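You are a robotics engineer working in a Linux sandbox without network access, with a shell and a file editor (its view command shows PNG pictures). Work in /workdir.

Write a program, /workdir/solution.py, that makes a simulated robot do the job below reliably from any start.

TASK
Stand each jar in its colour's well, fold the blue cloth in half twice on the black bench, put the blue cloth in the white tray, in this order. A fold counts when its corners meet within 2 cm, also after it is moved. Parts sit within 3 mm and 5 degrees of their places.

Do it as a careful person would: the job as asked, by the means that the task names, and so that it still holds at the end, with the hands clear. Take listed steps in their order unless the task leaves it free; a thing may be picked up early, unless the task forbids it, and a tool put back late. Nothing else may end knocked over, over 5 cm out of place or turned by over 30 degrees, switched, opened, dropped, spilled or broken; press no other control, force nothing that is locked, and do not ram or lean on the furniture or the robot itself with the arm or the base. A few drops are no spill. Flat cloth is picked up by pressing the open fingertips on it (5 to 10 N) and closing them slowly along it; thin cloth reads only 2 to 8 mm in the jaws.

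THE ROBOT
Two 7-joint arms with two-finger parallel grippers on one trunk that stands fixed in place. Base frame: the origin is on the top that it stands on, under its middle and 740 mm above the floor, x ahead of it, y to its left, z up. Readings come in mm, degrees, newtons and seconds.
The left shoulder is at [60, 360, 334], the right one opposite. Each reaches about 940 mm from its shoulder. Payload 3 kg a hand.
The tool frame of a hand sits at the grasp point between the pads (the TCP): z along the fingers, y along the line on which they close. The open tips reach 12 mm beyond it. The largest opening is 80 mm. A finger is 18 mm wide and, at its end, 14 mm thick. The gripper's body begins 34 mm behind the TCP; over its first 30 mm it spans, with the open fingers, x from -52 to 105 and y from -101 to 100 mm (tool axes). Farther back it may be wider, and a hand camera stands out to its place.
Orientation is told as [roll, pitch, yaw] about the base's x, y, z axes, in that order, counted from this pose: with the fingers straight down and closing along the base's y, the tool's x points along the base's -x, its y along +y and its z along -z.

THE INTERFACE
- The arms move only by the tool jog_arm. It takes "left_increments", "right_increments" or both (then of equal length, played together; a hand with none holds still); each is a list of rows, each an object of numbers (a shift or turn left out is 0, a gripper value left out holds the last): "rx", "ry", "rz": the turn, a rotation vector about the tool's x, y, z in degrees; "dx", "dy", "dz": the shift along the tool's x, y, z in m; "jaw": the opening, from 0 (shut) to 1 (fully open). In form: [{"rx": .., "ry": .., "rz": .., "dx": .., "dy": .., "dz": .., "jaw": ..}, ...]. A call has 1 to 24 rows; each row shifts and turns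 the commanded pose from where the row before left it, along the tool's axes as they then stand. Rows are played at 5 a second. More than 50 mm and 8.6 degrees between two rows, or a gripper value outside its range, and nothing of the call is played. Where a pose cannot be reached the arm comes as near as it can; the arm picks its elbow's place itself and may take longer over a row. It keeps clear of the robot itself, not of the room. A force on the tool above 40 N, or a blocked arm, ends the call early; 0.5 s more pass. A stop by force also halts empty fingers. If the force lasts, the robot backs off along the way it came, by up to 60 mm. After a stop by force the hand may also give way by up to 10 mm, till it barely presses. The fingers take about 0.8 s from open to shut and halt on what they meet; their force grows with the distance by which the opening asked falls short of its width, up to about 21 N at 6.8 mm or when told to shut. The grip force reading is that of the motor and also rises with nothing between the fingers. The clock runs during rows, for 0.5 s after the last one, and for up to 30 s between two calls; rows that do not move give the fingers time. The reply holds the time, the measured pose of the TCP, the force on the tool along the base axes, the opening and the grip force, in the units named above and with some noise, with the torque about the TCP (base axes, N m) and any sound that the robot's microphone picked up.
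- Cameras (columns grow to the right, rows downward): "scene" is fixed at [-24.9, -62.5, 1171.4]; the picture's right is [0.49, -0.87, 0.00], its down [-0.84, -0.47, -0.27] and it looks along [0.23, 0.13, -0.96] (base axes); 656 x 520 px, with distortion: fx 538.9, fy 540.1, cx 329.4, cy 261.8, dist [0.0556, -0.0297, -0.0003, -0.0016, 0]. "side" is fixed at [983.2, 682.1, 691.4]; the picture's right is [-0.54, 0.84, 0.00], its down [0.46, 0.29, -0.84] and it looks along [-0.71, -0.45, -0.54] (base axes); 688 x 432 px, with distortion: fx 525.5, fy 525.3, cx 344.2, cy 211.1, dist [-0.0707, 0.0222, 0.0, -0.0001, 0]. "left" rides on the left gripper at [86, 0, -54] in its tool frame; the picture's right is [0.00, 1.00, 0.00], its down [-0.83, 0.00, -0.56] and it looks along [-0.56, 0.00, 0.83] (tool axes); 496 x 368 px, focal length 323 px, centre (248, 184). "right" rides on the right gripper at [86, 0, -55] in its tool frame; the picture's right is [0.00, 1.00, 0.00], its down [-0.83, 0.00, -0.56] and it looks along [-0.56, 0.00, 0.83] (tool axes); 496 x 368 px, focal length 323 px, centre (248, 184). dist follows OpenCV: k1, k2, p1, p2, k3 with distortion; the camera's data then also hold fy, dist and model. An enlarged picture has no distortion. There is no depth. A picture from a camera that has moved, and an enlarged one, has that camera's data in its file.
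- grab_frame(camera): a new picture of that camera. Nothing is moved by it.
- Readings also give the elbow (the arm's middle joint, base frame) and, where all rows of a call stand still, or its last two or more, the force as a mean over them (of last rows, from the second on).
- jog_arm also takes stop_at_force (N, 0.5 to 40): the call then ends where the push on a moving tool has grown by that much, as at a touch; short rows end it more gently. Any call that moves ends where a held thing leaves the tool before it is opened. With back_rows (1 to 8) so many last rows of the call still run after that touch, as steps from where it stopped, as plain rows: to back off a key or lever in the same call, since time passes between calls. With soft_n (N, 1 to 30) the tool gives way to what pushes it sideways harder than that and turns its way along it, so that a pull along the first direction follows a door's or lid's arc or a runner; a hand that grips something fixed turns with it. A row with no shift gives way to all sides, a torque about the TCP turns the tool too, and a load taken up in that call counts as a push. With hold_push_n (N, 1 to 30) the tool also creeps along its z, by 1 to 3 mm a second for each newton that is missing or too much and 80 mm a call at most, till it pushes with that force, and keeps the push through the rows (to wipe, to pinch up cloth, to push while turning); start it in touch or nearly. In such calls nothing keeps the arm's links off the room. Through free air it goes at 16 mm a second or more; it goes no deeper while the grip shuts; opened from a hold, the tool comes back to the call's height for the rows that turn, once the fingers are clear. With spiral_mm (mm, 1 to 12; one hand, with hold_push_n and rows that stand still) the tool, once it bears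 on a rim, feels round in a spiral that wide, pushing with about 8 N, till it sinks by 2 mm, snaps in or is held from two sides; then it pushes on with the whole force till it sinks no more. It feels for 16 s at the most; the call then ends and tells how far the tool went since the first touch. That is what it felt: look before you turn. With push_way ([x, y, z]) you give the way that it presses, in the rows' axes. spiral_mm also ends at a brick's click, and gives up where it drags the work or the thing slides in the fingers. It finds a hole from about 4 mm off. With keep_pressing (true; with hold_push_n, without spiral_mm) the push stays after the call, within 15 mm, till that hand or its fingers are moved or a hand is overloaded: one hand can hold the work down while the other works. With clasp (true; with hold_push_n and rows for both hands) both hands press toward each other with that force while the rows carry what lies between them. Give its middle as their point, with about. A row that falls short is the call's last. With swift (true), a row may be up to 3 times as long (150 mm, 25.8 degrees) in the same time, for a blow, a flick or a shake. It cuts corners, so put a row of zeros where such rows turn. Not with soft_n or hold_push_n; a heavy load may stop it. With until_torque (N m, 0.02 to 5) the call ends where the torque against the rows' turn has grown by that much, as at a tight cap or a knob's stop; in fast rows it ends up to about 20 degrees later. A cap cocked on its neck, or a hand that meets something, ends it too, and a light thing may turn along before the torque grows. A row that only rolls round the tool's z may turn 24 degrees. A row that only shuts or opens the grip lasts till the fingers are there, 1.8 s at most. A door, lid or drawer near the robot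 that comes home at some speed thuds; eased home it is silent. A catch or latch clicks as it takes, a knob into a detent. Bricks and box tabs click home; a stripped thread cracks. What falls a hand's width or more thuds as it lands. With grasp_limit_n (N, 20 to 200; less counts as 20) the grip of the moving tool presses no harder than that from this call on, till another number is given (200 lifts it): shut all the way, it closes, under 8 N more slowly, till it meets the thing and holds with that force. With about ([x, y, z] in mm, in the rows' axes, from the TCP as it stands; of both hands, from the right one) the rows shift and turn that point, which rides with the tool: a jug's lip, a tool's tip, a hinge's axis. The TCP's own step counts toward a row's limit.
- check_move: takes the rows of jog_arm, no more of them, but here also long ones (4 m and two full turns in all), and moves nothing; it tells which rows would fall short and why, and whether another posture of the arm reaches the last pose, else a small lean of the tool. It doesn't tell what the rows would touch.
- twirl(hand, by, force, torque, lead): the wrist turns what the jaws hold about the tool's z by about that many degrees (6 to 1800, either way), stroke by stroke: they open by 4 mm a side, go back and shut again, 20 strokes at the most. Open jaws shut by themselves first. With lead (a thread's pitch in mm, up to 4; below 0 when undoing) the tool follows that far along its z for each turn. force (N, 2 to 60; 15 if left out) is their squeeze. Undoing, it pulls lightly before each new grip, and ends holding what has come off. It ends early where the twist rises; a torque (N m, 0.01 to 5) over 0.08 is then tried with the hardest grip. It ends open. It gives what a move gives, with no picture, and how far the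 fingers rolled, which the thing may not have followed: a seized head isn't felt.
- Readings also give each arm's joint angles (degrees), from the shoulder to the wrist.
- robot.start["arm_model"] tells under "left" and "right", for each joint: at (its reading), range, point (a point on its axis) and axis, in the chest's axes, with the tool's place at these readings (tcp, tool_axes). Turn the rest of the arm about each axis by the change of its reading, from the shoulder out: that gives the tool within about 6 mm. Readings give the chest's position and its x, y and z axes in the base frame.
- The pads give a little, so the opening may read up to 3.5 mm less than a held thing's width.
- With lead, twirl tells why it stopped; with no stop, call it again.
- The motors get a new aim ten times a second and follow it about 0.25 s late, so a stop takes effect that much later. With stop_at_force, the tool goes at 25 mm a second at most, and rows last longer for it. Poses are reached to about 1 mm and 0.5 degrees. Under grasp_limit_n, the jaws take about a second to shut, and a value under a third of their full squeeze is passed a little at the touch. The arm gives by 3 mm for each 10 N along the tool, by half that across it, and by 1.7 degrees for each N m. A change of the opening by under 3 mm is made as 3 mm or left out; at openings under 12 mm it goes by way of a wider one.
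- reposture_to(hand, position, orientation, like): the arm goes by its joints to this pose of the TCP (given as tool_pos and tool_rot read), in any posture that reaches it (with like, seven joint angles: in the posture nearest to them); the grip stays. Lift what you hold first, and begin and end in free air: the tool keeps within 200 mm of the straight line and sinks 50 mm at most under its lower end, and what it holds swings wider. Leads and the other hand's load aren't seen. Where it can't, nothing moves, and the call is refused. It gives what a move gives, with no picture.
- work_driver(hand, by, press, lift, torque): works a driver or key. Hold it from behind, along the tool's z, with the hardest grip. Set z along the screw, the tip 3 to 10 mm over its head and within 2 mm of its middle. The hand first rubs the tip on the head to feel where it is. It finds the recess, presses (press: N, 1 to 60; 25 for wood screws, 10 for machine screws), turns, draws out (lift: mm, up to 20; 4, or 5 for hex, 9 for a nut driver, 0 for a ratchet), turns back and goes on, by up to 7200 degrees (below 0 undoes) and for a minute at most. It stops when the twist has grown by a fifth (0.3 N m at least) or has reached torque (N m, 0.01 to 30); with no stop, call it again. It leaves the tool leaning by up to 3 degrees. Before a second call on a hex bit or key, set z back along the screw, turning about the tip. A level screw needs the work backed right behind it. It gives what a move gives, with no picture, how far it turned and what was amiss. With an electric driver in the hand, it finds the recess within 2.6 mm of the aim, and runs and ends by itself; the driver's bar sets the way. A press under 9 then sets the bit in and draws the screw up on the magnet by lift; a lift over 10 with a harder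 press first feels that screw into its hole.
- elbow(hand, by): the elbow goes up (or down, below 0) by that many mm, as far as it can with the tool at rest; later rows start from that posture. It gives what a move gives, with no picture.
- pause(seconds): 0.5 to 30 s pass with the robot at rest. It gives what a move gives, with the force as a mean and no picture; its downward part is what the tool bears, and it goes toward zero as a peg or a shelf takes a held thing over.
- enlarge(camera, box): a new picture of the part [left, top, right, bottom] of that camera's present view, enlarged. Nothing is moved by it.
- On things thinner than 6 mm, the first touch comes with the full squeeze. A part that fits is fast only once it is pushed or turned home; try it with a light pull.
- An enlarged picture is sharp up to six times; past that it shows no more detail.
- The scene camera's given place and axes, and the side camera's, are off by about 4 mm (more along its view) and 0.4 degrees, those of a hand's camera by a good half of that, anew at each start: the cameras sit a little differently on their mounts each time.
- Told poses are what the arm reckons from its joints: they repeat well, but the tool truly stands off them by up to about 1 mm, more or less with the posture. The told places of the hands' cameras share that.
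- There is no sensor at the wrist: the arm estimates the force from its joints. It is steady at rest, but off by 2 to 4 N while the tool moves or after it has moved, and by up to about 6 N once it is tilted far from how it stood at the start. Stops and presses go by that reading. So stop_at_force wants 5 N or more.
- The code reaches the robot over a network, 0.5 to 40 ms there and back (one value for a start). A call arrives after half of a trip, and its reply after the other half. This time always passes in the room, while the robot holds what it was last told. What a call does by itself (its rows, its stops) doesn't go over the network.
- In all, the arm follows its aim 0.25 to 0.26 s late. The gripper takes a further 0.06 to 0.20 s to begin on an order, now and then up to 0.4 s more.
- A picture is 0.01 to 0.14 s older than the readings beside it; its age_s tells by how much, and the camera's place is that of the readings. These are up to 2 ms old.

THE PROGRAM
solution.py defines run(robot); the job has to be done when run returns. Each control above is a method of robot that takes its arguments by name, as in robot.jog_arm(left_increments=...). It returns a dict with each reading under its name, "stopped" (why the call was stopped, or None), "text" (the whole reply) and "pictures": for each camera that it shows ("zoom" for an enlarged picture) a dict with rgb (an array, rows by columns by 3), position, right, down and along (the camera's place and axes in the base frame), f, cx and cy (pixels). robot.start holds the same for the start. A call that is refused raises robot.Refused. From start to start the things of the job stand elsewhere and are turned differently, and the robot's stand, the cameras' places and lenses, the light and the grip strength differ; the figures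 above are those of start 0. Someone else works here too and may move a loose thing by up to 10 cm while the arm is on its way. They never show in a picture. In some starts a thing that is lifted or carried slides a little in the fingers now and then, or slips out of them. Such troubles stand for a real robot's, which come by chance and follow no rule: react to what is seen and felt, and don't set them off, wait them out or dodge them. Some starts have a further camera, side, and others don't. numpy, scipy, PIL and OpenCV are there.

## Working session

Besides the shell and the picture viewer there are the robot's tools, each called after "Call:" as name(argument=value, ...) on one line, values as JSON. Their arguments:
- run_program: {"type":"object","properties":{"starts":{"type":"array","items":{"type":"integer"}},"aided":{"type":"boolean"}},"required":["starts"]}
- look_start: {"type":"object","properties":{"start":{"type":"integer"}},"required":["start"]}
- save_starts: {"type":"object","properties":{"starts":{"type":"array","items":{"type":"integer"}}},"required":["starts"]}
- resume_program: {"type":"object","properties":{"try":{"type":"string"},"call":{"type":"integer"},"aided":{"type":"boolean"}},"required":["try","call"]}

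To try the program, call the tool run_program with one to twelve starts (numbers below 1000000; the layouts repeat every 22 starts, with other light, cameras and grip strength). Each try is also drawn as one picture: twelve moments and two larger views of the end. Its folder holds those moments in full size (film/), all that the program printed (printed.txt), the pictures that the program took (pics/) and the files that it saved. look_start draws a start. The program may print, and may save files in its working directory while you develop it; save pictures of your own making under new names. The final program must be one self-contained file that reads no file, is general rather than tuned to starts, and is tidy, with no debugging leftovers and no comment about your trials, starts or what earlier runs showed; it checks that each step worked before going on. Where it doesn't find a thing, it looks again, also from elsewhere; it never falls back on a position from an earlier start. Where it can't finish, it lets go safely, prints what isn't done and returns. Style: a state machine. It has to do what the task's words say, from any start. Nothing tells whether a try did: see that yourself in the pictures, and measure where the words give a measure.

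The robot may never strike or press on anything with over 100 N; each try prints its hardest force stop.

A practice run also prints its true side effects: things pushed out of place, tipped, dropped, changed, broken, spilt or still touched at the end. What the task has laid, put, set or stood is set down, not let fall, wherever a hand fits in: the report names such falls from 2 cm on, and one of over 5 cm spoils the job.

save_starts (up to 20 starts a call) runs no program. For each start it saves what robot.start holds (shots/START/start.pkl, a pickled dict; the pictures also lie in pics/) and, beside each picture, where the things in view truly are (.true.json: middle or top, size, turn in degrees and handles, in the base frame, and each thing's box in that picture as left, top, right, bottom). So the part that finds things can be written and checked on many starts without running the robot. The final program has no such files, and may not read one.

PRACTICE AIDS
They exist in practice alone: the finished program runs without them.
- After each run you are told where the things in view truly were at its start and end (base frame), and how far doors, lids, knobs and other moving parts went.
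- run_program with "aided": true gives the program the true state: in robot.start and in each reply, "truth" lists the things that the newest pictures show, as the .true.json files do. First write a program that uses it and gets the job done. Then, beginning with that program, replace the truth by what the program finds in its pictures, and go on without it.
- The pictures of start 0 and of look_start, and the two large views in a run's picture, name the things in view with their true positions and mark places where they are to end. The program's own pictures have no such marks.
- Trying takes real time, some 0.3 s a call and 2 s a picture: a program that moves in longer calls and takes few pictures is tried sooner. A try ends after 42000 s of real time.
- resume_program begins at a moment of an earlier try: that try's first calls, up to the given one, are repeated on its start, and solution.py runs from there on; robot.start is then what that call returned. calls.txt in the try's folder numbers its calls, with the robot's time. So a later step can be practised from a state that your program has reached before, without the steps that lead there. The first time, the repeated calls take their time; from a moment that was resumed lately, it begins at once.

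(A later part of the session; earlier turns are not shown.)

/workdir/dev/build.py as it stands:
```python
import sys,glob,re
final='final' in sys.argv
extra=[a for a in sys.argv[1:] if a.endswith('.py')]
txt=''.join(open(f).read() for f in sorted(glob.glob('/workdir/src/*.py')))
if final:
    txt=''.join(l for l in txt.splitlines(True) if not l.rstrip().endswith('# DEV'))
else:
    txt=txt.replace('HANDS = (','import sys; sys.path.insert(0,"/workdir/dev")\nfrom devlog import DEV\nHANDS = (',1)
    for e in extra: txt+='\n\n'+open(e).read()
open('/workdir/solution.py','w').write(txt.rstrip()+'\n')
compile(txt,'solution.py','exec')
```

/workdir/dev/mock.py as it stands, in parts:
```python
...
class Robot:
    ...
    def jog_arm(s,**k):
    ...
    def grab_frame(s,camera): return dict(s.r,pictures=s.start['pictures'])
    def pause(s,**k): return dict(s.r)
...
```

Call:
run_program(starts=[44,45,46,51,53,54,55,57,60,63,64,65])

```text
start 44: the program ran to its end; ended at 639 s after 369 calls; force stops 4, the hardest at 40 N; side effects: none; picture: runs/045_start44/film.png
truly, at the start (base frame, mm): rough paste jar middle [458.0, -18.0, 22.0], turned 77.0 degrees; coarse paste jar middle [306.0, 77.0, 22.0], turned -15.0 degrees; medium paste jar middle [220.0, -320.0, 22.0], turned -169.0 degrees; fine paste jar middle [330.0, -69.0, 22.0], turned 76.0 degrees; blue cloth middle [294.0, 281.0, 19.0], its own corners [[286.0, 163.0, 1.0], [239.0, 288.0, 1.0], [284.0, 389.0, 1.0], [322.0, 305.0, 61.0]], 26% lying open; black bench top [150.0, 200.0, 0.0], turned 90.0 degrees; tray top [339.0, 538.0, 4.0], turned 101.0 degrees; white tray middle [339.0, 538.0, 15.0], turned 101.0 degrees
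truly, at the end (base frame, mm): rough paste jar middle [196.0, -209.0, 28.0], turned 62.0 degrees; coarse paste jar middle [196.0, -149.0, 28.0], turned -30.0 degrees; medium paste jar middle [196.0, -90.0, 28.0], turned -154.0 degrees; fine paste jar middle [196.0, -30.0, 28.0], turned 66.0 degrees; blue cloth middle [331.0, 540.0, 8.0], its own corners [[253.0, 611.0, 11.0], [253.0, 609.0, 9.0], [248.0, 609.0, 5.0], [253.0, 599.0, 18.0]], 27% lying open; black bench top [150.0, 200.0, 0.0], turned 90.0 degrees; tray top [339.0, 538.0, 4.0], turned 101.0 degrees; white tray middle [339.0, 538.0, 15.0], turned 101.0 degrees
Setback in take_front_edge: a move ended early: stopped in row 2 (right hand): the force on the tool passed its limit at 40 N (the readings are from after the stop); the commanded pose is now the measured one
Setback in take_front_edge: a move ended early: stopped in row 3 (right hand): the force on the tool passed its limit at 40 N (the readings are from after the stop); the commanded pose is now the measured one
Setback in take_front_edge: a move ended early: stopped in row 2 (right hand): the force on the tool passed its limit at 40 N (the readings are from after the stop); the commanded pose is now the measured one

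start 45: the program ran to its end; ended at 658 s after 439 calls; force stops 0; side effects: none; picture: runs/045_start45/film.png
truly, at the start (base frame, mm): rough paste jar middle [262.0, -353.0, 22.0], turned -29.0 degrees; coarse paste jar middle [475.0, -121.0, 22.0], turned -122.0 degrees; medium paste jar middle [258.0, 77.0, 22.0], turned -80.0 degrees; fine paste jar middle [428.0, -6.0, 22.0], turned 133.0 degrees; blue cloth middle [354.0, 192.0, 21.0], its own corners [[333.0, 72.0, 1.0], [316.0, 199.0, 1.0], [420.0, 287.0, 1.0], [416.0, 233.0, 49.0]], 22% lying open; black bench top [150.0, 200.0, 0.0], turned 90.0 degrees; tray top [295.0, 574.0, 4.0], turned 59.0 degrees; white tray middle [295.0, 574.0, 15.0], turned 59.0 degrees
truly, at the end (base frame, mm): rough paste jar middle [196.0, -210.0, 28.0], turned -43.0 degrees; coarse paste jar middle [197.0, -150.0, 28.0], turned -152.0 degrees; medium paste jar middle [196.0, -90.0, 28.0], turned -50.0 degrees; fine paste jar middle [196.0, -30.0, 28.0], turned 118.0 degrees; blue cloth middle [293.0, 579.0, 8.0], its own corners [[274.0, 684.0, 5.0], [279.0, 683.0, 6.0], [277.0, 684.0, 7.0], [278.0, 679.0, 9.0]], 27% lying open; black bench top [150.0, 200.0, 0.0], turned 90.0 degrees; tray top [295.0, 574.0, 4.0], turned 59.0 degrees; white tray middle [295.0, 574.0, 15.0], turned 59.0 degrees
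Setback in seat_jar: the red jar does not go in
Setback in fold: the lower half does not lie flat

start 46: the program ran to its end; ended at 744 s after 434 calls; force stops 1, the hardest at 40 N; side effects: none; picture: runs/045_start46/film.png
truly, at the start (base frame, mm): rough paste jar middle [489.0, -231.0, 22.0], turned -152.0 degrees; coarse paste jar middle [383.0, -220.0, 22.0], turned 175.0 degrees; medium paste jar middle [315.0, -358.0, 22.0], turned 173.0 degrees; fine paste jar middle [324.0, -114.0, 22.0], turned 96.0 degrees; blue cloth middle [288.0, 226.0, 20.0], its own corners [[326.0, 103.0, 1.0], [266.0, 227.0, 1.0], [322.0, 335.0, 3.0], [256.0, 295.0, 43.0]], 21% lying open; black bench top [150.0, 150.0, 0.0], turned 90.0 degrees; tray top [296.0, 463.0, 4.0], turned 105.0 degrees
truly, at the end (base frame, mm): rough paste jar middle [196.0, -260.0, 28.0], turned -160.0 degrees; coarse paste jar middle [196.0, -200.0, 28.0], turned 161.0 degrees; medium paste jar middle [195.0, -140.0, 28.0], turned 159.0 degrees; fine paste jar middle [196.0, -80.0, 28.0], turned 80.0 degrees; blue cloth middle [290.0, 467.0, 8.0], its own corners [[206.0, 531.0, 7.0], [207.0, 532.0, 6.0], [203.0, 527.0, 5.0], [214.0, 527.0, 10.0]], 27% lying open; black bench top [150.0, 150.0, 0.0], turned 90.0 degrees; tray top [296.0, 463.0, 4.0], turned 105.0 degrees; white tray middle [296.0, 463.0, 15.0], turned 105.0 degrees
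Setback in lay_in: a move ended early: fell short

start 51: the program ran to its end; ended at 407 s after 260 calls; force stops 0; side effects: none; picture: runs/045_start51/film.png
truly, at the start (base frame, mm): rough paste jar middle [478.0, -82.0, 22.0], turned -85.0 degrees; coarse paste jar middle [193.0, 66.0, 22.0], turned -1.0 degrees; medium paste jar middle [340.0, -3.0, 22.0], turned 67.0 degrees; fine paste jar middle [330.0, -122.0, 22.0], turned -124.0 degrees; blue cloth middle [292.0, 240.0, 23.0], its own corners [[324.0, 128.0, 1.0], [262.0, 255.0, 1.0], [314.0, 360.0, 1.0], [240.0, 255.0, 44.0]], 19% lying open; black bench top [150.0, 200.0, 0.0], turned 90.0 degrees; tray top [327.0, 513.0, 4.0], turned 88.0 degrees; white tray middle [327.0, 513.0, 15.0], turned 88.0 degrees
truly, at the end (base frame, mm): rough paste jar middle [197.0, -210.0, 28.0], turned -100.0 degrees; coarse paste jar middle [196.0, -150.0, 28.0], turned -17.0 degrees; medium paste jar middle [196.0, -89.0, 28.0], turned 53.0 degrees; fine paste jar middle [197.0, -30.0, 28.0], turned -138.0 degrees; blue cloth middle [323.0, 520.0, 8.0], its own corners [[252.0, 603.0, 5.0], [256.0, 592.0, 13.0], [255.0, 602.0, 8.0], [253.0, 600.0, 7.0]], 27% lying open; black bench top [150.0, 200.0, 0.0], turned 90.0 degrees; tray top [327.0, 513.0, 4.0], turned 88.0 degrees; white tray middle [327.0, 513.0, 15.0], turned 88.0 degrees

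start 53: the program ran to its end; ended at 479 s after 308 calls; force stops 1, the hardest at 40 N; side effects: none; picture: runs/045_start53/film.png
truly, at the start (base frame, mm): rough paste jar middle [392.0, -280.0, 22.0], turned -111.0 degrees; coarse paste jar middle [370.0, -60.0, 22.0], turned -22.0 degrees; medium paste jar middle [212.0, 139.0, 22.0], turned -49.0 degrees; fine paste jar middle [316.0, -295.0, 22.0], turned -88.0 degrees; blue cloth middle [300.0, 249.0, 21.0], its own corners [[330.0, 136.0, 1.0], [271.0, 260.0, 1.0], [300.0, 352.0, 1.0], [256.0, 278.0, 39.0]], 19% lying open; black bench top [150.0, 200.0, 0.0], turned 90.0 degrees; tray top [237.0, 580.0, 4.0], turned 106.0 degrees
truly, at the end (base frame, mm): rough paste jar middle [195.0, -210.0, 28.0], turned -126.0 degrees; coarse paste jar middle [195.0, -150.0, 28.0], turned -37.0 degrees; medium paste jar middle [196.0, -90.0, 28.0], turned -64.0 degrees; fine paste jar middle [196.0, -30.0, 28.0], turned -88.0 degrees; blue cloth middle [229.0, 579.0, 8.0], its own corners [[142.0, 643.0, 5.0], [146.0, 641.0, 7.0], [147.0, 645.0, 7.0], [147.0, 635.0, 10.0]], 26% lying open; black bench top [150.0, 200.0, 0.0], turned 90.0 degrees; tray top [237.0, 580.0, 4.0], turned 106.0 degrees

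start 54: the program ran to its end; ended at 462 s after 313 calls; force stops 0; side effects: none; picture: runs/045_start54/film.png
truly, at the start (base frame, mm): rough paste jar middle [310.0, -136.0, 22.0], turned -120.0 degrees; coarse paste jar middle [390.0, 62.0, 22.0], turned -57.0 degrees; medium paste jar middle [210.0, 71.0, 22.0], turned -87.0 degrees; fine paste jar middle [436.0, -76.0, 22.0], turned 79.0 degrees; blue cloth middle [355.0, 174.0, 28.0], its own corners [[400.0, 98.0, 1.0], [326.0, 185.0, 1.0], [380.0, 291.0, 1.0], [288.0, 220.0, 18.0]], 20% lying open; black bench top [150.0, 200.0, 0.0], turned 90.0 degrees; tray top [300.0, 508.0, 4.0], turned 86.0 degrees; white tray middle [300.0, 508.0, 15.0], turned 86.0 degrees
truly, at the end (base frame, mm): rough paste jar middle [196.0, -210.0, 28.0], turned -132.0 degrees; coarse paste jar middle [196.0, -150.0, 28.0], turned -27.0 degrees; medium paste jar middle [197.0, -89.0, 28.0], turned -101.0 degrees; fine paste jar middle [196.0, -30.0, 28.0], turned 76.0 degrees; blue cloth middle [290.0, 512.0, 8.0], its own corners [[231.0, 591.0, 10.0], [232.0, 601.0, 7.0], [229.0, 598.0, 6.0], [228.0, 597.0, 5.0]], 27% lying open; black bench top [150.0, 200.0, 0.0], turned 90.0 degrees; tray top [300.0, 508.0, 4.0], turned 86.0 degrees; white tray middle [300.0, 508.0, 15.0], turned 86.0 degrees

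start 55: the program ran to its end; ended at 1302 s after 619 calls; force stops 0; side effects: none; picture: runs/045_start55/film.png
truly, at the start (base frame, mm): rough paste jar middle [390.0, 68.0, 22.0], turned -108.0 degrees; coarse paste jar middle [369.0, -300.0, 22.0], turned 98.0 degrees; medium paste jar middle [257.0, 49.0, 22.0], turned 177.0 degrees; fine paste jar middle [452.0, -168.0, 22.0], turned -110.0 degrees; blue cloth middle [338.0, 238.0, 21.0], its own corners [[312.0, 133.0, 4.0], [310.0, 264.0, 1.0], [394.0, 348.0, 1.0], [308.0, 280.0, 45.0]], 20% lying open; black bench top [150.0, 200.0, 0.0], turned 90.0 degrees; tray top [290.0, 522.0, 4.0], turned 58.0 degrees; white tray middle [290.0, 522.0, 15.0], turned 58.0 degrees
truly, at the end (base frame, mm): rough paste jar middle [196.0, -211.0, 28.0], turned -124.0 degrees; coarse paste jar middle [195.0, -150.0, 28.0], turned 83.0 degrees; medium paste jar middle [196.0, -90.0, 28.0], turned 162.0 degrees; fine paste jar middle [196.0, -30.0, 28.0], turned -125.0 degrees; blue cloth middle [365.0, -187.0, 15.0], its own corners [[441.0, -299.0, 1.0], [342.0, -219.0, 1.0], [515.0, -128.0, 1.0], [277.0, -213.0, 31.0]], 31% lying open; black bench top [150.0, 200.0, 0.0], turned 90.0 degrees; tray top [290.0, 522.0, 4.0], turned 58.0 degrees; white tray middle [290.0, 522.0, 15.0], turned 58.0 degrees
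t was seen
Setback in take_tail: the cloth's edge is not where it was seen
Setback in take_tail: the cloth's edge is not where it was seen
Setback in take_tail: the cloth's edge is not where it was seen
Setback in take_tail: the cloth's edge is not where it was seen
Setback in take_tail: the cloth's edge is not where it was seen
Setback in take_tail: the cloth's edge is not where it was seen
Setback in take_tail: the cloth's edge is not where it was seen
Setback in take_tail: the cloth's edge is not where it was seen
Setback in take_tail: the cloth's edge is not where it was seen
Setback in take_tail: the cloth's edge is not where it was seen
Setback in take_tail: the cloth's edge is not where it was seen
Setback in take_tail: the cloth's edge is not where it was seen
Setback in take_tail: the cloth's edge is not where it was seen
Setback in take_tail: the cloth's edge is not where it was seen
Setback in take_tail: the cloth's edge is not where it was seen
Setback in take_tail: the cloth's edge is not where it was seen
Setback in take_tail: the cloth's edge is not where it was seen
Setback in take_tail: the cloth's edge is not where it was seen
Setback in take_tail: the cloth's edge is not where it was seen
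Setback in take_tail: the cloth's edge is not where it was seen
Setback in take_tail: the cloth's edge is not where it was seen
Setback in take_tail: the cloth's edge is not where it was seen
Setback in take_tail: the cloth's edge is not where it was seen
Setback in take_tail: the cloth's edge is not where it was seen
Setback in take_tail: the cloth's edge is not where it was seen
Setback in take_tail: the cloth's edge is not where it was seen
Setback in take_tail: the cloth's edge is not where it was seen
Setback in take_tail: the cloth's edge is not where it was seen
Setback in take_tail: the cloth's edge is not where it was seen
Setback in take_tail: the cloth's edge is not where it was seen
Setback in take_tail: the cloth's edge is not where it was seen
Setback in take_tail: the cloth's edge is not where it was seen
Setback in take_tail: the cloth's edge is not where it was seen
Setback in take_tail: the cloth's edge is not where it was seen
Setback in take_tail: the cloth's edge is not where it was seen
Setback in take_tail: the cloth's edge is not where it was seen
Setback in take_tail: the cloth's edge is not where it was seen
Setback in take_tail: the cloth's edge is not where it was seen
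Not done: the cloth is not folded twice and in the tray.

start 57: the program ran to its end; ended at 516 s after 324 calls; force stops 1, the hardest at 40 N; side effects: none; picture: runs/045_start57/film.png
truly, at the start (base frame, mm): rough paste jar middle [379.0, -88.0, 22.0], turned 0.0 degrees; coarse paste jar middle [198.0, -287.0, 22.0], turned -145.0 degrees; medium paste jar middle [334.0, -218.0, 22.0], turned -38.0 degrees; fine paste jar middle [310.0, -38.0, 22.0], turned -144.0 degrees; blue cloth middle [327.0, 195.0, 24.0], its own corners [[317.0, 86.0, 1.0], [287.0, 211.0, 1.0], [361.0, 308.0, 1.0], [311.0, 187.0, 51.0]], 20% lying open; black bench top [150.0, 200.0, 0.0], turned 90.0 degrees; tray top [363.0, 520.0, 4.0], turned 82.0 degrees; white tray middle [363.0, 520.0, 15.0], turned 82.0 degrees
truly, at the end (base frame, mm): rough paste jar middle [196.0, -210.0, 28.0], turned -16.0 degrees; coarse paste jar middle [196.0, -150.0, 28.0], turned -145.0 degrees; medium paste jar middle [196.0, -89.0, 28.0], turned -53.0 degrees; fine paste jar middle [196.0, -30.0, 28.0], turned -144.0 degrees; blue cloth middle [355.0, 523.0, 8.0], its own corners [[302.0, 609.0, 10.0], [302.0, 615.0, 5.0], [302.0, 614.0, 7.0], [306.0, 616.0, 8.0]], 27% lying open; black bench top [150.0, 200.0, 0.0], turned 90.0 degrees; tray top [363.0, 520.0, 4.0], turned 82.0 degrees; white tray middle [363.0, 520.0, 15.0], turned 82.0 degrees
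Setback in lay_in: a move ended early: stopped in row 2 (right hand): the held thing left the tool; the commanded pose is now the measured one

start 60: the program ran to its end; ended at 563 s after 331 calls; force stops 1, the hardest at 40 N; side effects: none; picture: runs/045_start60/film.png
truly, at the start (base frame, mm): rough paste jar middle [290.0, 61.0, 22.0], turned -79.0 degrees; coarse paste jar middle [338.0, -293.0, 22.0], turned -149.0 degrees; medium paste jar middle [162.0, 135.0, 22.0], turned 175.0 degrees; fine paste jar middle [446.0, -105.0, 22.0], turned -62.0 degrees; blue cloth middle [272.0, 213.0, 24.0], its own corners [[231.0, 102.0, 1.0], [255.0, 242.0, 1.0], [354.0, 299.0, 1.0], [290.0, 303.0, 22.0]], 18% lying open; black bench top [150.0, 200.0, 0.0], turned 90.0 degrees; tray top [296.0, 545.0, 4.0], turned 61.0 degrees; white tray middle [296.0, 545.0, 15.0], turned 61.0 degrees
truly, at the end (base frame, mm): rough paste jar middle [195.0, -210.0, 28.0], turned -108.0 degrees; coarse paste jar middle [196.0, -150.0, 28.0], turned -163.0 degrees; medium paste jar middle [196.0, -90.0, 28.0], turned 160.0 degrees; fine paste jar middle [196.0, -30.0, 28.0], turned -77.0 degrees; blue cloth middle [293.0, 552.0, 8.0], its own corners [[271.0, 655.0, 9.0], [268.0, 651.0, 10.0], [270.0, 657.0, 5.0], [278.0, 654.0, 8.0]], 27% lying open; black bench top [150.0, 200.0, 0.0], turned 90.0 degrees; tray top [296.0, 545.0, 4.0], turned 61.0 degrees; white tray middle [296.0, 545.0, 15.0], turned 61.0 degrees

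start 63: the program ran to its end; ended at 415 s after 282 calls; force stops 0; side effects: none; picture: runs/045_start63/film.png
truly, at the start (base frame, mm): rough paste jar middle [392.0, -116.0, 22.0], turned 175.0 degrees; coarse paste jar middle [354.0, 63.0, 22.0], turned -58.0 degrees; medium paste jar middle [371.0, -27.0, 22.0], turned 102.0 degrees; fine paste jar middle [419.0, -212.0, 22.0], turned 176.0 degrees; blue cloth middle [290.0, 237.0, 21.0], its own corners [[292.0, 124.0, 1.0], [233.0, 231.0, 2.0], [285.0, 332.0, 1.0], [275.0, 230.0, 71.0]], 20% lying open; black bench top [150.0, 200.0, 0.0], turned 90.0 degrees; tray top [373.0, 504.0, 4.0], turned 91.0 degrees; white tray middle [373.0, 504.0, 15.0], turned 91.0 degrees
truly, at the end (base frame, mm): rough paste jar middle [196.0, -210.0, 28.0], turned 160.0 degrees; coarse paste jar middle [196.0, -150.0, 28.0], turned -74.0 degrees; medium paste jar middle [197.0, -90.0, 28.0], turned 90.0 degrees; fine paste jar middle [196.0, -30.0, 28.0], turned 160.0 degrees; blue cloth middle [365.0, 509.0, 8.0], its own corners [[302.0, 590.0, 6.0], [296.0, 588.0, 5.0], [295.0, 586.0, 9.0], [298.0, 589.0, 9.0]], 27% lying open; black bench top [150.0, 200.0, 0.0], turned 90.0 degrees; tray top [373.0, 504.0, 4.0], turned 91.0 degrees; white tray middle [373.0, 504.0, 15.0], turned 91.0 degrees

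start 64: the program ran to its end; ended at 601 s after 372 calls; force stops 0; side effects: none; picture: runs/045_start64/film.png
truly, at the start (base frame, mm): rough paste jar middle [357.0, -147.0, 22.0], turned -139.0 degrees; coarse paste jar middle [343.0, 45.0, 22.0], turned 163.0 degrees; medium paste jar middle [212.0, -279.0, 22.0], turned -179.0 degrees; fine paste jar middle [438.0, 53.0, 22.0], turned -173.0 degrees; blue cloth middle [300.0, 273.0, 23.0], its own corners [[308.0, 160.0, 3.0], [275.0, 294.0, 1.0], [338.0, 380.0, 1.0], [261.0, 310.0, 43.0]], 19% lying open; black bench top [150.0, 200.0, 0.0], turned 90.0 degrees; tray top [327.0, 533.0, 4.0], turned 80.0 degrees; white tray middle [327.0, 533.0, 15.0], turned 80.0 degrees
truly, at the end (base frame, mm): rough paste jar middle [196.0, -210.0, 28.0], turned -154.0 degrees; coarse paste jar middle [196.0, -151.0, 28.0], turned 161.0 degrees; medium paste jar middle [196.0, -90.0, 28.0], turned 171.0 degrees; fine paste jar middle [196.0, -30.0, 28.0], turned 172.0 degrees; blue cloth middle [323.0, 541.0, 8.0], its own corners [[270.0, 630.0, 11.0], [268.0, 631.0, 5.0], [276.0, 632.0, 6.0], [271.0, 633.0, 7.0]], 27% lying open; black bench top [150.0, 200.0, 0.0], turned 90.0 degrees; tray top [327.0, 533.0, 4.0], turned 80.0 degrees; white tray middle [327.0, 533.0, 15.0], turned 80.0 degrees
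Setback in carry_jar: a move ended early: stopped in row 6 (left hand): the held thing left the tool; the commanded pose is now the measured one

start 65: the program ran to its end; ended at 655 s after 384 calls; force stops 1, the hardest at 40 N; side effects: none; picture: runs/045_start65/film.png
truly, at the start (base frame, mm): rough paste jar middle [357.0, -109.0, 22.0], turned 41.0 degrees; coarse paste jar middle [362.0, -319.0, 22.0], turned 70.0 degrees; medium paste jar middle [335.0, -24.0, 22.0], turned 172.0 degrees; fine paste jar middle [479.0, -167.0, 22.0], turned 72.0 degrees; blue cloth middle [354.0, 251.0, 27.0], its own corners [[350.0, 123.0, 1.0], [336.0, 265.0, 1.0], [414.0, 336.0, 1.0], [335.0, 333.0, 32.0]], 19% lying open; black bench top [150.0, 200.0, 0.0], turned 90.0 degrees; tray top [370.0, 554.0, 4.0], turned 81.0 degrees; white tray middle [370.0, 554.0, 15.0], turned 81.0 degrees; paste holder middle [200.0, -120.0, 12.0], turned 90.0 degrees
truly, at the end (base frame, mm): rough paste jar middle [196.0, -210.0, 28.0], turned 27.0 degrees; coarse paste jar middle [196.0, -150.0, 28.0], turned 54.0 degrees; medium paste jar middle [196.0, -90.0, 28.0], turned 157.0 degrees; fine paste jar middle [196.0, -29.0, 28.0], turned 57.0 degrees; blue cloth middle [366.0, 563.0, 8.0], its own corners [[314.0, 652.0, 11.0], [311.0, 654.0, 5.0], [316.0, 653.0, 7.0], [315.0, 655.0, 8.0]], 27% lying open; black bench top [150.0, 200.0, 0.0], turned 90.0 degrees; tray top [370.0, 554.0, 4.0], turned 81.0 degrees; white tray middle [370.0, 554.0, 15.0], turned 81.0 degrees
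Setback in lay_in: a move ended early: fell short
Setback in lay_in: the cloth has slipped out
```

```bash
cd /workdir; sort runs/045_start55/printed.txt | uniq -c; head -5 runs/045_start55/printed.txt; ls runs/045_start55/pics | wc -l;  ls runs/045_start55/pics | tail -12; tail -25 runs/045_start55/calls.txt; ls runs/045_start55
```

```text
      1 Not done: the cloth is not folded twice and in the tray.
     44 Setback in take_tail: the cloth's edge is not where it was seen
Setback in take_tail: the cloth's edge is not where it was seen
Setback in take_tail: the cloth's edge is not where it was seen
Setback in take_tail: the cloth's edge is not where it was seen
Setback in take_tail: the cloth's edge is not where it was seen
Setback in take_tail: the cloth's edge is not where it was seen
272
653_right.json
653_right.png
655_right.json
655_right.png
662_right.json
662_right.png
664_right.json
664_right.png
671_right.json
671_right.png
673_right.json
673_right.png
595 1246.1 s jog_arm
596 1246.1 s grab_frame
597 1247.3 s jog_arm
598 1248.0 s jog_arm
599 1251.0 s jog_arm
600 1256.1 s jog_arm
601 1260.8 s jog_arm
602 1264.6 s jog_arm
603 1264.6 s grab_frame
604 1268.9 s jog_arm
605 1269.0 s grab_frame
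606 1270.2 s jog_arm
607 1270.9 s jog_arm
608 1274.1 s jog_arm
609 1278.4 s jog_arm
610 1282.3 s jog_arm
611 1286.2 s jog_arm
612 1286.2 s grab_frame
613 1290.7 s jog_arm
614 1290.7 s grab_frame
615 1293.6 s jog_arm
616 1294.7 s jog_arm
617 1295.8 s jog_arm
618 1298.6 s jog_arm
619 1301.7 s jog_arm
calls.txt
film
film.png
pics
printed.txt
solution.py
```

View /workdir/runs/045_start55/film.png

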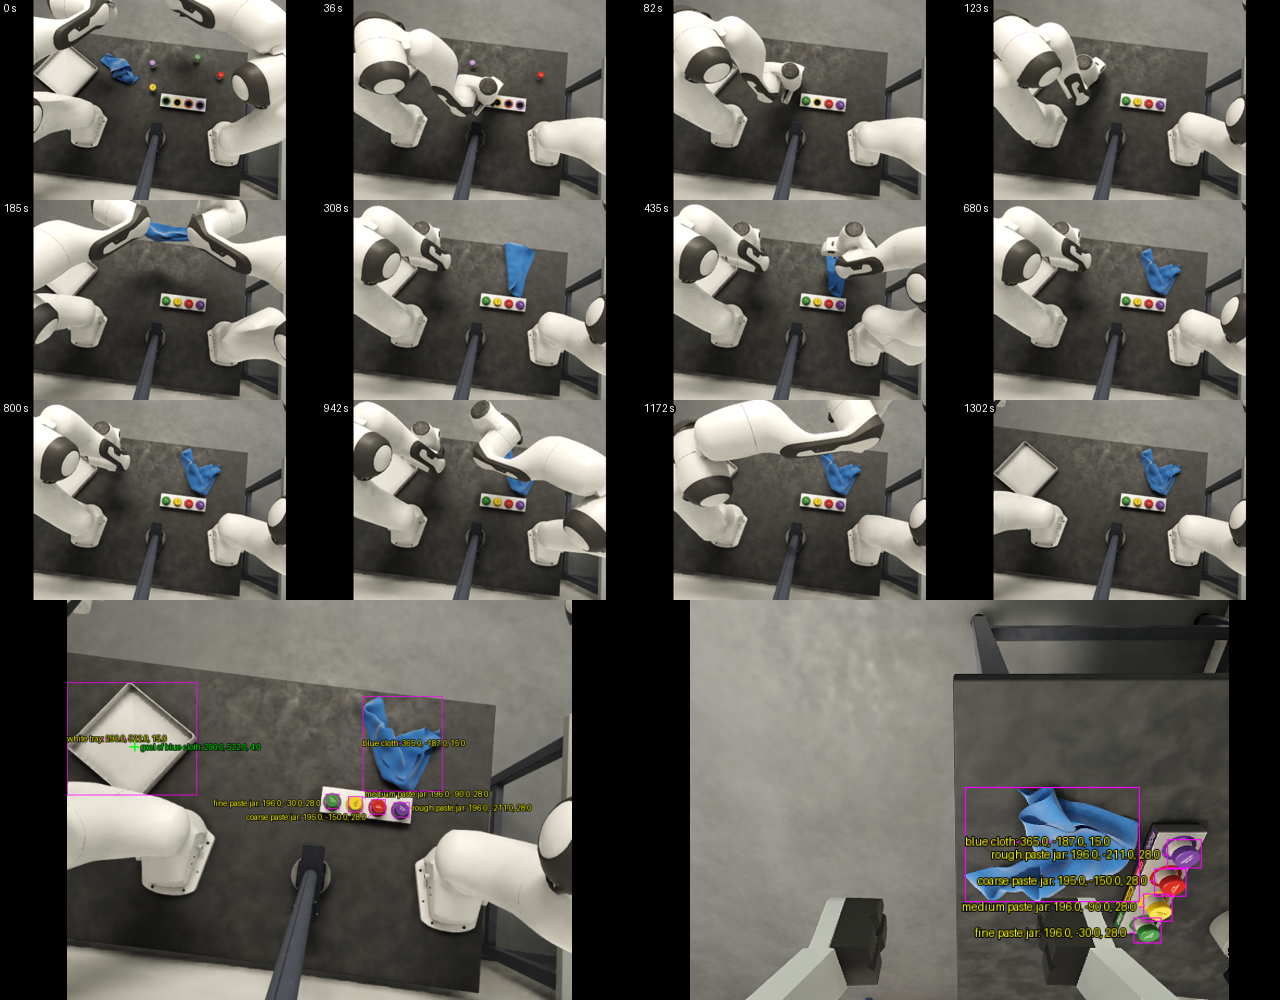

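```bash
cd /workdir; awk '$2>170 && $2<330' runs/045_start55/calls.txt | awk '{printf "%s:%s:%s ", $1,$2,substr($4,1,4)}'; echo; ls runs/045_start55/pics/*.png | xargs -n1 basename | sed -n 30,62p | tr '\n' ' '; python3 -c "
import json;print(json.load(open('runs/045_start55/pics/673_right.json')))"
```

```text
132:172.2:jog_ 133:172.2:grab 134:173.3:jog_ 135:174.8:jog_ 136:175.5:jog_ 137:179.8:jog_ 138:181.5:jog_ 139:184.8:jog_ 140:186.6:jog_ 141:187.3:jog_ 142:192.1:jog_ 143:193.2:jog_ 144:194.5:jog_ 145:197.6:jog_ 146:197.6:grab 147:201.2:jog_ 148:201.2:grab 149:202.1:jog_ 150:203.9:jog_ 151:204.6:jog_ 152:213.5:jog_ 153:214.4:jog_ 154:217.8:jog_ 155:219.0:elbo 156:223.7:jog_ 157:224.4:jog_ 158:229.8:jog_ 159:230.9:jog_ 160:232.0:jog_ 161:234.4:jog_ 162:234.4:grab 163:237.3:jog_ 164:239.5:repo 165:244.1:jog_ 166:248.0:jog_ 167:250.9:jog_ 168:250.9:grab 169:254.3:jog_ 170:254.3:grab 171:255.0:jog_ 172:255.7:jog_ 173:258.8:jog_ 174:263.1:jog_ 175:265.1:repo 176:269.0:jog_ 177:272.9:jog_ 178:272.9:grab 179:276.4:jog_ 180:276.4:grab 181:277.7:jog_ 182:278.4:jog_ 183:279.2:elbo 184:282.9:jog_ 185:287.2:jog_ 186:291.9:jog_ 187:295.8:jog_ 188:295.8:grab 189:300.0:jog_ 190:300.0:grab 191:301.3:jog_ 192:302.3:jog_ 193:303.1:elbo 194:306.1:jog_ 195:308.4:repo 196:313.4:jog_ 197:317.5:jog_ 198:321.4:jog_ 199:321.4:grab 200:325.7:jog_ 201:325.7:grab 202:326.9:jog_ 203:327.7:jog_ 
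105_left.png 112_left.png 115_left.png 120_left.png 123_left.png 125_left.png 137_right.png 143_right.png 155_left.png 157_left.png 173_left.png 175_left.png 191_right.png 198_right.png 200_right.png 210_right.png 212_right.png 221_right.png 223_right.png 233_right.png 236_right.png 243_right.png 246_right.png 254_right.png 257_right.png 267_right.png 269_right.png 276_right.png 279_right.png 287_right.png 290_right.png 299_right.png 302_right.png {'position': [383.6, -173.7, 154.7], 'right': [-0.0029, -0.9996, 0.0295], 'down': [-0.8038, 0.0199, 0.5946], 'along': [-0.5949, -0.022, -0.8035], 'f': 322.6, 'cx': 248.0, 'cy': 184.0, 'age_s': 0.025}
```

```bash
cd /workdir; cat > dev/x8.py <<'EOF'
def run(robot):
    s = robot.start
    print({k: s[k] for k in s if k.endswith(("opening", "gripper_force", "tool_pos"))}, s["stopped"])
    print(s["text"][-600:])
    for cam in ("left", "right", "scene"): r = robot.grab_frame(camera=cam)
    for i in range(2):
        r = robot.pause(seconds=1.0); print({k: r[k] for k in r if k.endswith(("opening", "gripper_force"))})
    for i in range(2):
        r = robot.jog_arm(left_increments=[{"jaw": 0, "dx": 0.001}, {"dx": -0.001}], right_increments=[{"jaw": 0, "dx": 0.001}, {"dx": -0.001}]); print({k: r[k] for k in r if k.endswith(("opening", "gripper_force"))})
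    r = robot.jog_arm(left_increments=[{"jaw": 0}], right_increments=[{"jaw": 0}]); print({k: r[k] for k in r if k.endswith(("opening", "gripper_force"))})
EOF
python3 dev/build.py dev/x8.py
```

```text
(no output)
```

Call:
resume_program(try="045_start55", call=156, aided=true)

```text
start 55: the program ran to its end; ended at 229 s after 8 calls; force stops 0; side effects: pk cloth is still touched; picture: runs/046_start55/film.png
truly, at the start (base frame, mm): rough paste jar middle [390.0, 68.0, 22.0], turned -108.0 degrees; coarse paste jar middle [369.0, -300.0, 22.0], turned 98.0 degrees; medium paste jar middle [257.0, 49.0, 22.0], turned 177.0 degrees; fine paste jar middle [452.0, -168.0, 22.0], turned -110.0 degrees; blue cloth middle [338.0, 238.0, 21.0], its own corners [[312.0, 133.0, 4.0], [310.0, 264.0, 1.0], [394.0, 348.0, 1.0], [308.0, 280.0, 45.0]], 20% lying open; black bench top [150.0, 200.0, 0.0], turned 90.0 degrees; tray top [290.0, 522.0, 4.0], turned 58.0 degrees; white tray middle [290.0, 522.0, 15.0], turned 58.0 degrees
truly, at the end (base frame, mm): rough paste jar middle [196.0, -211.0, 28.0], turned -124.0 degrees; coarse paste jar middle [195.0, -150.0, 28.0], turned 83.0 degrees; medium paste jar middle [196.0, -90.0, 28.0], turned 162.0 degrees; fine paste jar middle [196.0, -30.0, 28.0], turned -125.0 degrees; blue cloth middle [449.0, -152.0, 122.0], its own corners [[448.0, -14.0, 1.0], [511.0, -225.0, 37.0], [456.0, -218.0, 309.0], [506.0, -185.0, 61.0]], 17% lying open; black bench top [150.0, 200.0, 0.0], turned 90.0 degrees; tray top [290.0, 522.0, 4.0], turned 58.0 degrees; paste holder middle [200.0, -120.0, 12.0], turned 90.0 degrees
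{'left_tool_pos': [455.5, 207.7, 316.8], 'left_opening': 1.0, 'left_gripper_force': 0.0, 'right_tool_pos': [454.5, -192.7, 317.7], 'right_opening': 2.3, 'right_gripper_force': 35.2} None
: [5.4, -21.1, 14.9, 142.5, 6.5, 58.2, -74.2]
left_elbow: [19.0, 342.9, 657.9]
right_tool_pos: [454.5, -192.7, 317.7]
right_tool_rot: [-0.1, 0.1, 89.8]
right_wrist_force: [-1.1, 0.0, -1.0]
right_ft_torque: [0.05, -0.25, -0.29]
right_opening: 2.3
right_gripper_force: 35.2
right_joint angles: [45.7, -21.1, -21.5, 141.7, -9.1, 58.4, -59.6]
right_elbow: [51.9, -411.0, 656.1]
left joints allow a turn about the tool's z of: [140.0, -230.0]
right joints allow a turn about the tool's z of: [190.0, -190.0]
chest position: [0.0, 0.0, 334.0]
chest axes: [[1.0, 0.0, 0.0], [0.0, 1.0, 0.0], [0.0, 0.0, 1.0]]
{'left_opening': 1.0, 'left_gripper_force': 0.1, 'right_opening': 2.3, 'right_gripper_force': 35.0}
{'left_opening': 1.0, 'left_gripper_force': 0.0, 'right_opening': 2.3, 'right_gripper_force': 35.2}
{'left_opening': 1.0, 'left_gripper_force': 0.0, 'right_opening': 2.3, 'right_gripper_force': 34.8}
{'left_opening': 1.0, 'left_gripper_force': 0.0, 'right_opening': 2.3, 'right_gripper_force': 34.8}
{'left_opening': 1.0, 'left_gripper_force': 0.0, 'right_opening': 2.3, 'right_gripper_force': 35.2}
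```

```bash
cd /workdir; python3 dev/build.py; awk '$2>230' runs/045_start44/calls.txt | awk '{printf "%s:%s:%s ", $1,$2,substr($4,1,4)}' | cut -c1-3300; echo; ls runs/045_start44/pics/*.png | xargs -n1 basename | tail -48 | tr '\n' ' '; grep -v "jog_arm$\|grab_frame$\|check_move$\|elbow$\|reposture_to$\|pause$" runs/045_start44/calls.txt | head
```

```text
160:235.4:jog_ 161:236.4:jog_ 162:239.5:jog_ 163:241.7:repo 164:246.0:jog_ 165:249.9:jog_ 166:249.9:grab 167:253.6:jog_ 168:253.6:grab 169:254.7:jog_ 170:256.3:jog_ 171:257.0:jog_ 172:266.0:jog_ 173:267.5:jog_ 174:271.6:jog_ 175:273.1:jog_ 176:273.8:jog_ 177:278.6:jog_ 178:279.8:jog_ 179:280.9:jog_ 180:283.3:jog_ 181:283.3:grab 182:284.5:jog_ 183:285.6:jog_ 184:288.6:jog_ 185:292.1:jog_ 186:292.2:grab 187:296.4:jog_ 188:297.5:jog_ 189:298.4:jog_ 190:300.4:jog_ 191:301.6:jog_ 192:304.5:jog_ 193:308.1:jog_ 194:308.2:grab 195:312.1:jog_ 196:314.0:jog_ 197:316.2:jog_ 198:317.4:jog_ 199:320.2:jog_ 200:323.7:jog_ 201:323.8:grab 202:327.9:jog_ 203:329.1:jog_ 204:330.0:jog_ 205:335.5:jog_ 206:336.7:jog_ 207:339.4:jog_ 208:343.1:jog_ 209:343.1:grab 210:346.9:jog_ 211:346.9:grab 212:347.9:jog_ 213:349.5:jog_ 214:350.2:jog_ 215:351.4:jog_ 216:352.1:jog_ 217:356.2:jog_ 218:357.7:jog_ 219:361.4:jog_ 220:365.6:jog_ 221:369.5:jog_ 222:369.5:grab 223:372.3:jog_ 224:372.3:grab 225:373.3:jog_ 226:375.1:jog_ 227:375.8:jog_ 228:379.8:jog_ 229:380.8:jog_ 230:384.5:jog_ 231:387.4:jog_ 232:388.9:jog_ 233:393.7:jog_ 234:395.0:jog_ 235:396.2:jog_ 236:398.5:jog_ 237:398.6:grab 238:401.2:jog_ 239:401.2:grab 240:402.2:jog_ 241:403.8:jog_ 242:404.5:jog_ 243:408.3:jog_ 244:409.2:jog_ 245:412.2:jog_ 246:414.1:jog_ 247:414.9:jog_ 248:420.2:jog_ 249:421.4:jog_ 250:422.6:jog_ 251:425.3:jog_ 252:425.4:grab 253:429.3:jog_ 254:429.3:grab 255:430.3:jog_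 256:432.3:jog_ 257:433.0:jog_ 258:441.6:jog_ 259:442.5:jog_ 260:447.7:jog_ 261:450.2:jog_ 262:451.0:jog_ 263:456.5:jog_ 264:458.2:jog_ 265:459.4:jog_ 266:463.9:jog_ 267:464.0:grab 268:465.3:jog_ 269:466.7:jog_ 270:470.2:jog_ 271:473.8:jog_ 272:474.6:repo 273:474.6:grab 274:479.5:jog_ 275:480.9:jog_ 276:483.8:jog_ 277:484.7:jog_ 278:487.1:jog_ 279:487.1:grab 280:487.2:grab 281:488.4:jog_ 282:489.6:jog_ 283:491.0:jog_ 284:492.1:jog_ 285:492.9:jog_ 286:494.4:jog_ 287:497.6:jog_ 288:499.3:elbo 289:501.1:jog_ 290:502.6:paus 291:507.0:jog_ 292:509.5:jog_ 293:509.6:grab 294:509.6:grab 295:511.3:jog_ 296:511.4:grab 297:511.4:grab 298:513.0:jog_ 299:514.1:jog_ 300:515.7:jog_ 301:516.9:jog_ 302:519.8:jog_ 303:523.7:jog_ 304:523.8:grab 305:528.0:jog_ 306:529.1:jog_ 307:534.5:jog_ 308:538.2:jog_ 309:539.0:jog_ 310:543.5:jog_ 311:545.6:jog_ 312:547.8:repo 313:547.9:grab 314:552.1:jog_ 315:553.2:jog_ 316:555.0:jog_ 317:555.7:jog_ 318:559.0:jog_ 319:559.1:grab 320:559.1:grab 321:560.3:jog_ 322:561.8:jog_ 323:563.1:jog_ 324:564.3:jog_ 325:565.0:jog_ 326:566.9:jog_ 327:569.3:jog_ 328:570.1:elbo 329:571.9:jog_ 330:573.5:paus 331:577.8:jog_ 332:580.4:jog_ 333:580.4:grab 334:580.5:grab 335:582.0:jog_ 336:582.1:grab 337:582.1:grab 338:583.7:jog_ 339:584.6:jog_ 340:587.0:jog_ 341:588.1:jog_ 342:592.0:jog_ 343:595.8:jog_ 344:595.8:grab 345:598.6:jog_ 346:598.6:grab 347:601.5:jog_ 348:601.5:grab 349:605.5:jog_ 350:606.7:jog_ 351:609.0:jog_ 352:609.8:jog_ 353:612.1:jog_ 354:612.1:grab 355:613.3:jog_ 356:614.5:jog_ 357:615.8:jog_ 358:616.8:jog_ 359:617.5:jog_ 360:618.9:jog_ 361:620.8:jog_ 362:625.0:jog_ 363:629.8:jog_ 364:630.9:jog_ 365:632.3:jog_ 366:633.4:jog_ 367:636.0:jog_ 368:636.0:grab 369:639.3:jog_ 

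101_left.png 106_left.png 113_left.png 115_left.png 121_left.png 123_left.png 126_left.png 142_right.png 144_right.png 160_right.png 167_right.png 179_left.png 184_left.png 196_right.png 199_right.png 214_right.png 219_left.png 228_left.png 236_left.png 245_left.png 247_left.png 259_right.png 261_right.png 276_right.png 278_right.png 292_left.png 294_left.png 308_right.png 315_left.png 321_left.png 322_right.png 336_left.png 337_right.png 339_left.png 340_right.png 348_left.png 358_left.png 364_left.png 365_right.png 379_left.png 380_right.png 382_left.png 383_right.png 390_left.png 392_left.png 394_left.png 401_left.png 415_left.png 
```

View /workdir/runs/045_start44/film.png

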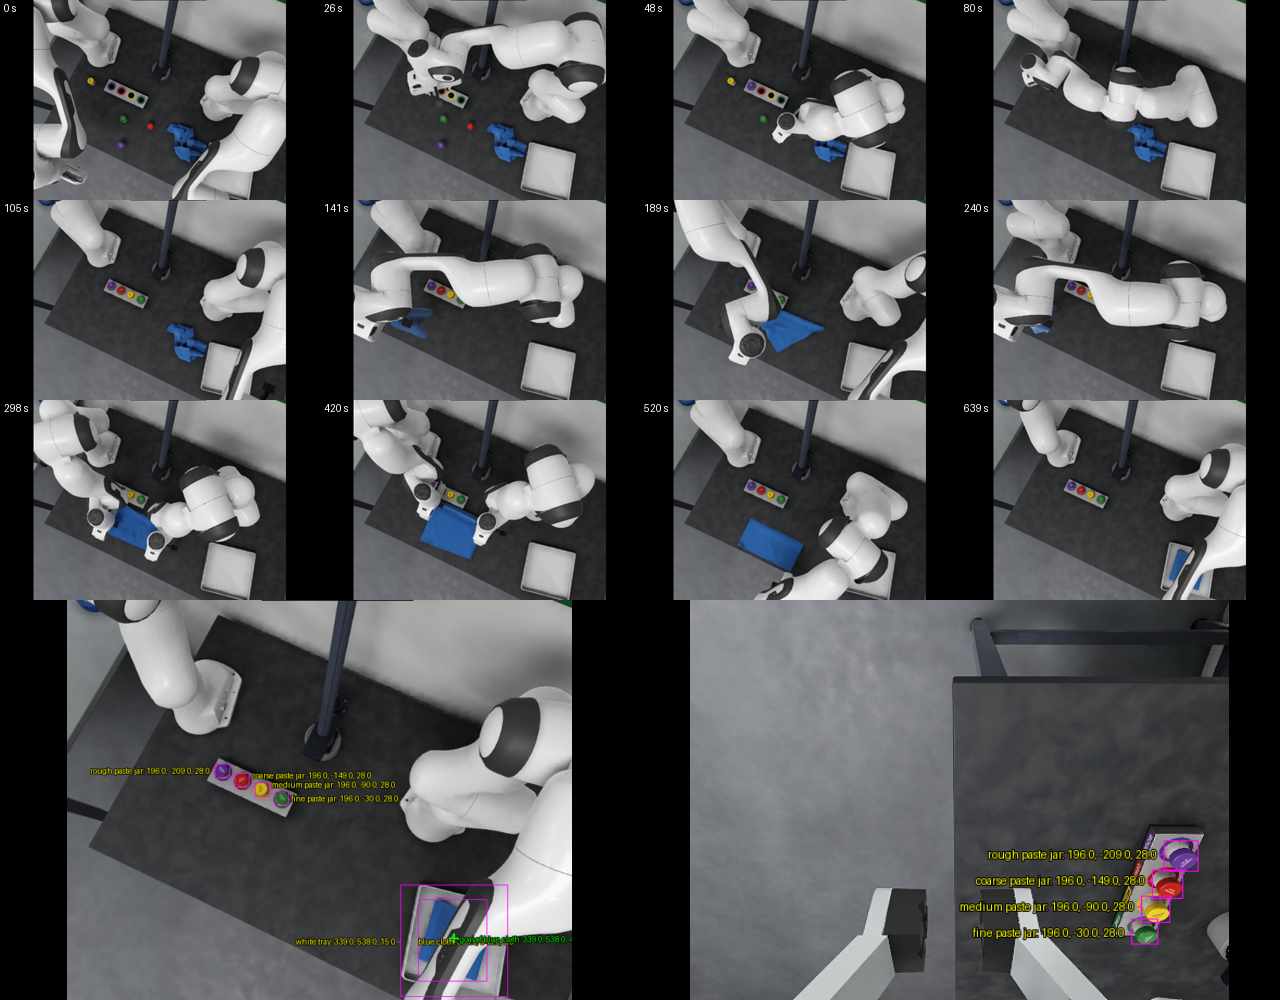

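```bash
cd /workdir; cat > dev/q.py <<'EOF'
import sys,cv2,numpy as np,glob
tiles=[]
for a in sys.argv[1:]:
    run,k=a.split(':'); f=glob.glob(f'/workdir/runs/{run}/pics/{int(k):03d}_*.png')[0]
    im=cv2.resize(cv2.imread(f),(496,368)); cv2.putText(im,a,(5,15),0,0.5,(0,0,255)); tiles.append(im)
while len(tiles)%3: tiles.append(tiles[0]*0)
cv2.imwrite('/workdir/view/m.png',np.vstack([np.hstack(tiles[i:i+3]) for i in range(0,len(tiles),3)]))
EOF
python3 dev/q.py 045_start44:{214,219,228,236,245,315}; ls runs/045_start45/pics/*.png | xargs -n1 basename | sed 's/.png//' | tr '\n' ' '
```

```text
000_left 000_right 000_scene 000_side 002_right 003_left 008_right 011_right 014_right 018_right 023_left 026_left 029_left 033_left 036_left 040_left 044_left 051_left 055_left 058_left 063_left 070_left 074_left 077_left 082_left 086_left 091_left 095_left 100_left 104_left 109_left 113_left 118_left 122_left 127_left 131_left 136_left 140_left 145_left 149_left 162_right 163_left 168_left 172_left 176_left 183_left 186_left 189_left 194_left 198_left 205_left 207_left 212_left 214_left 217_left 228_right 233_right 245_left 250_left 260_right 263_right 277_right 279_right 294_left 296_left 312_right 317_left 324_left 325_right 338_left 339_right 349_right 351_right 366_right 368_right 382_left 387_left 393_left 394_right 407_left 408_right 410_left 411_right 419_left 428_left 435_left 436_right 449_left 450_right 453_left 454_right 461_left 463_left 465_left 471_left 486_left 
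```

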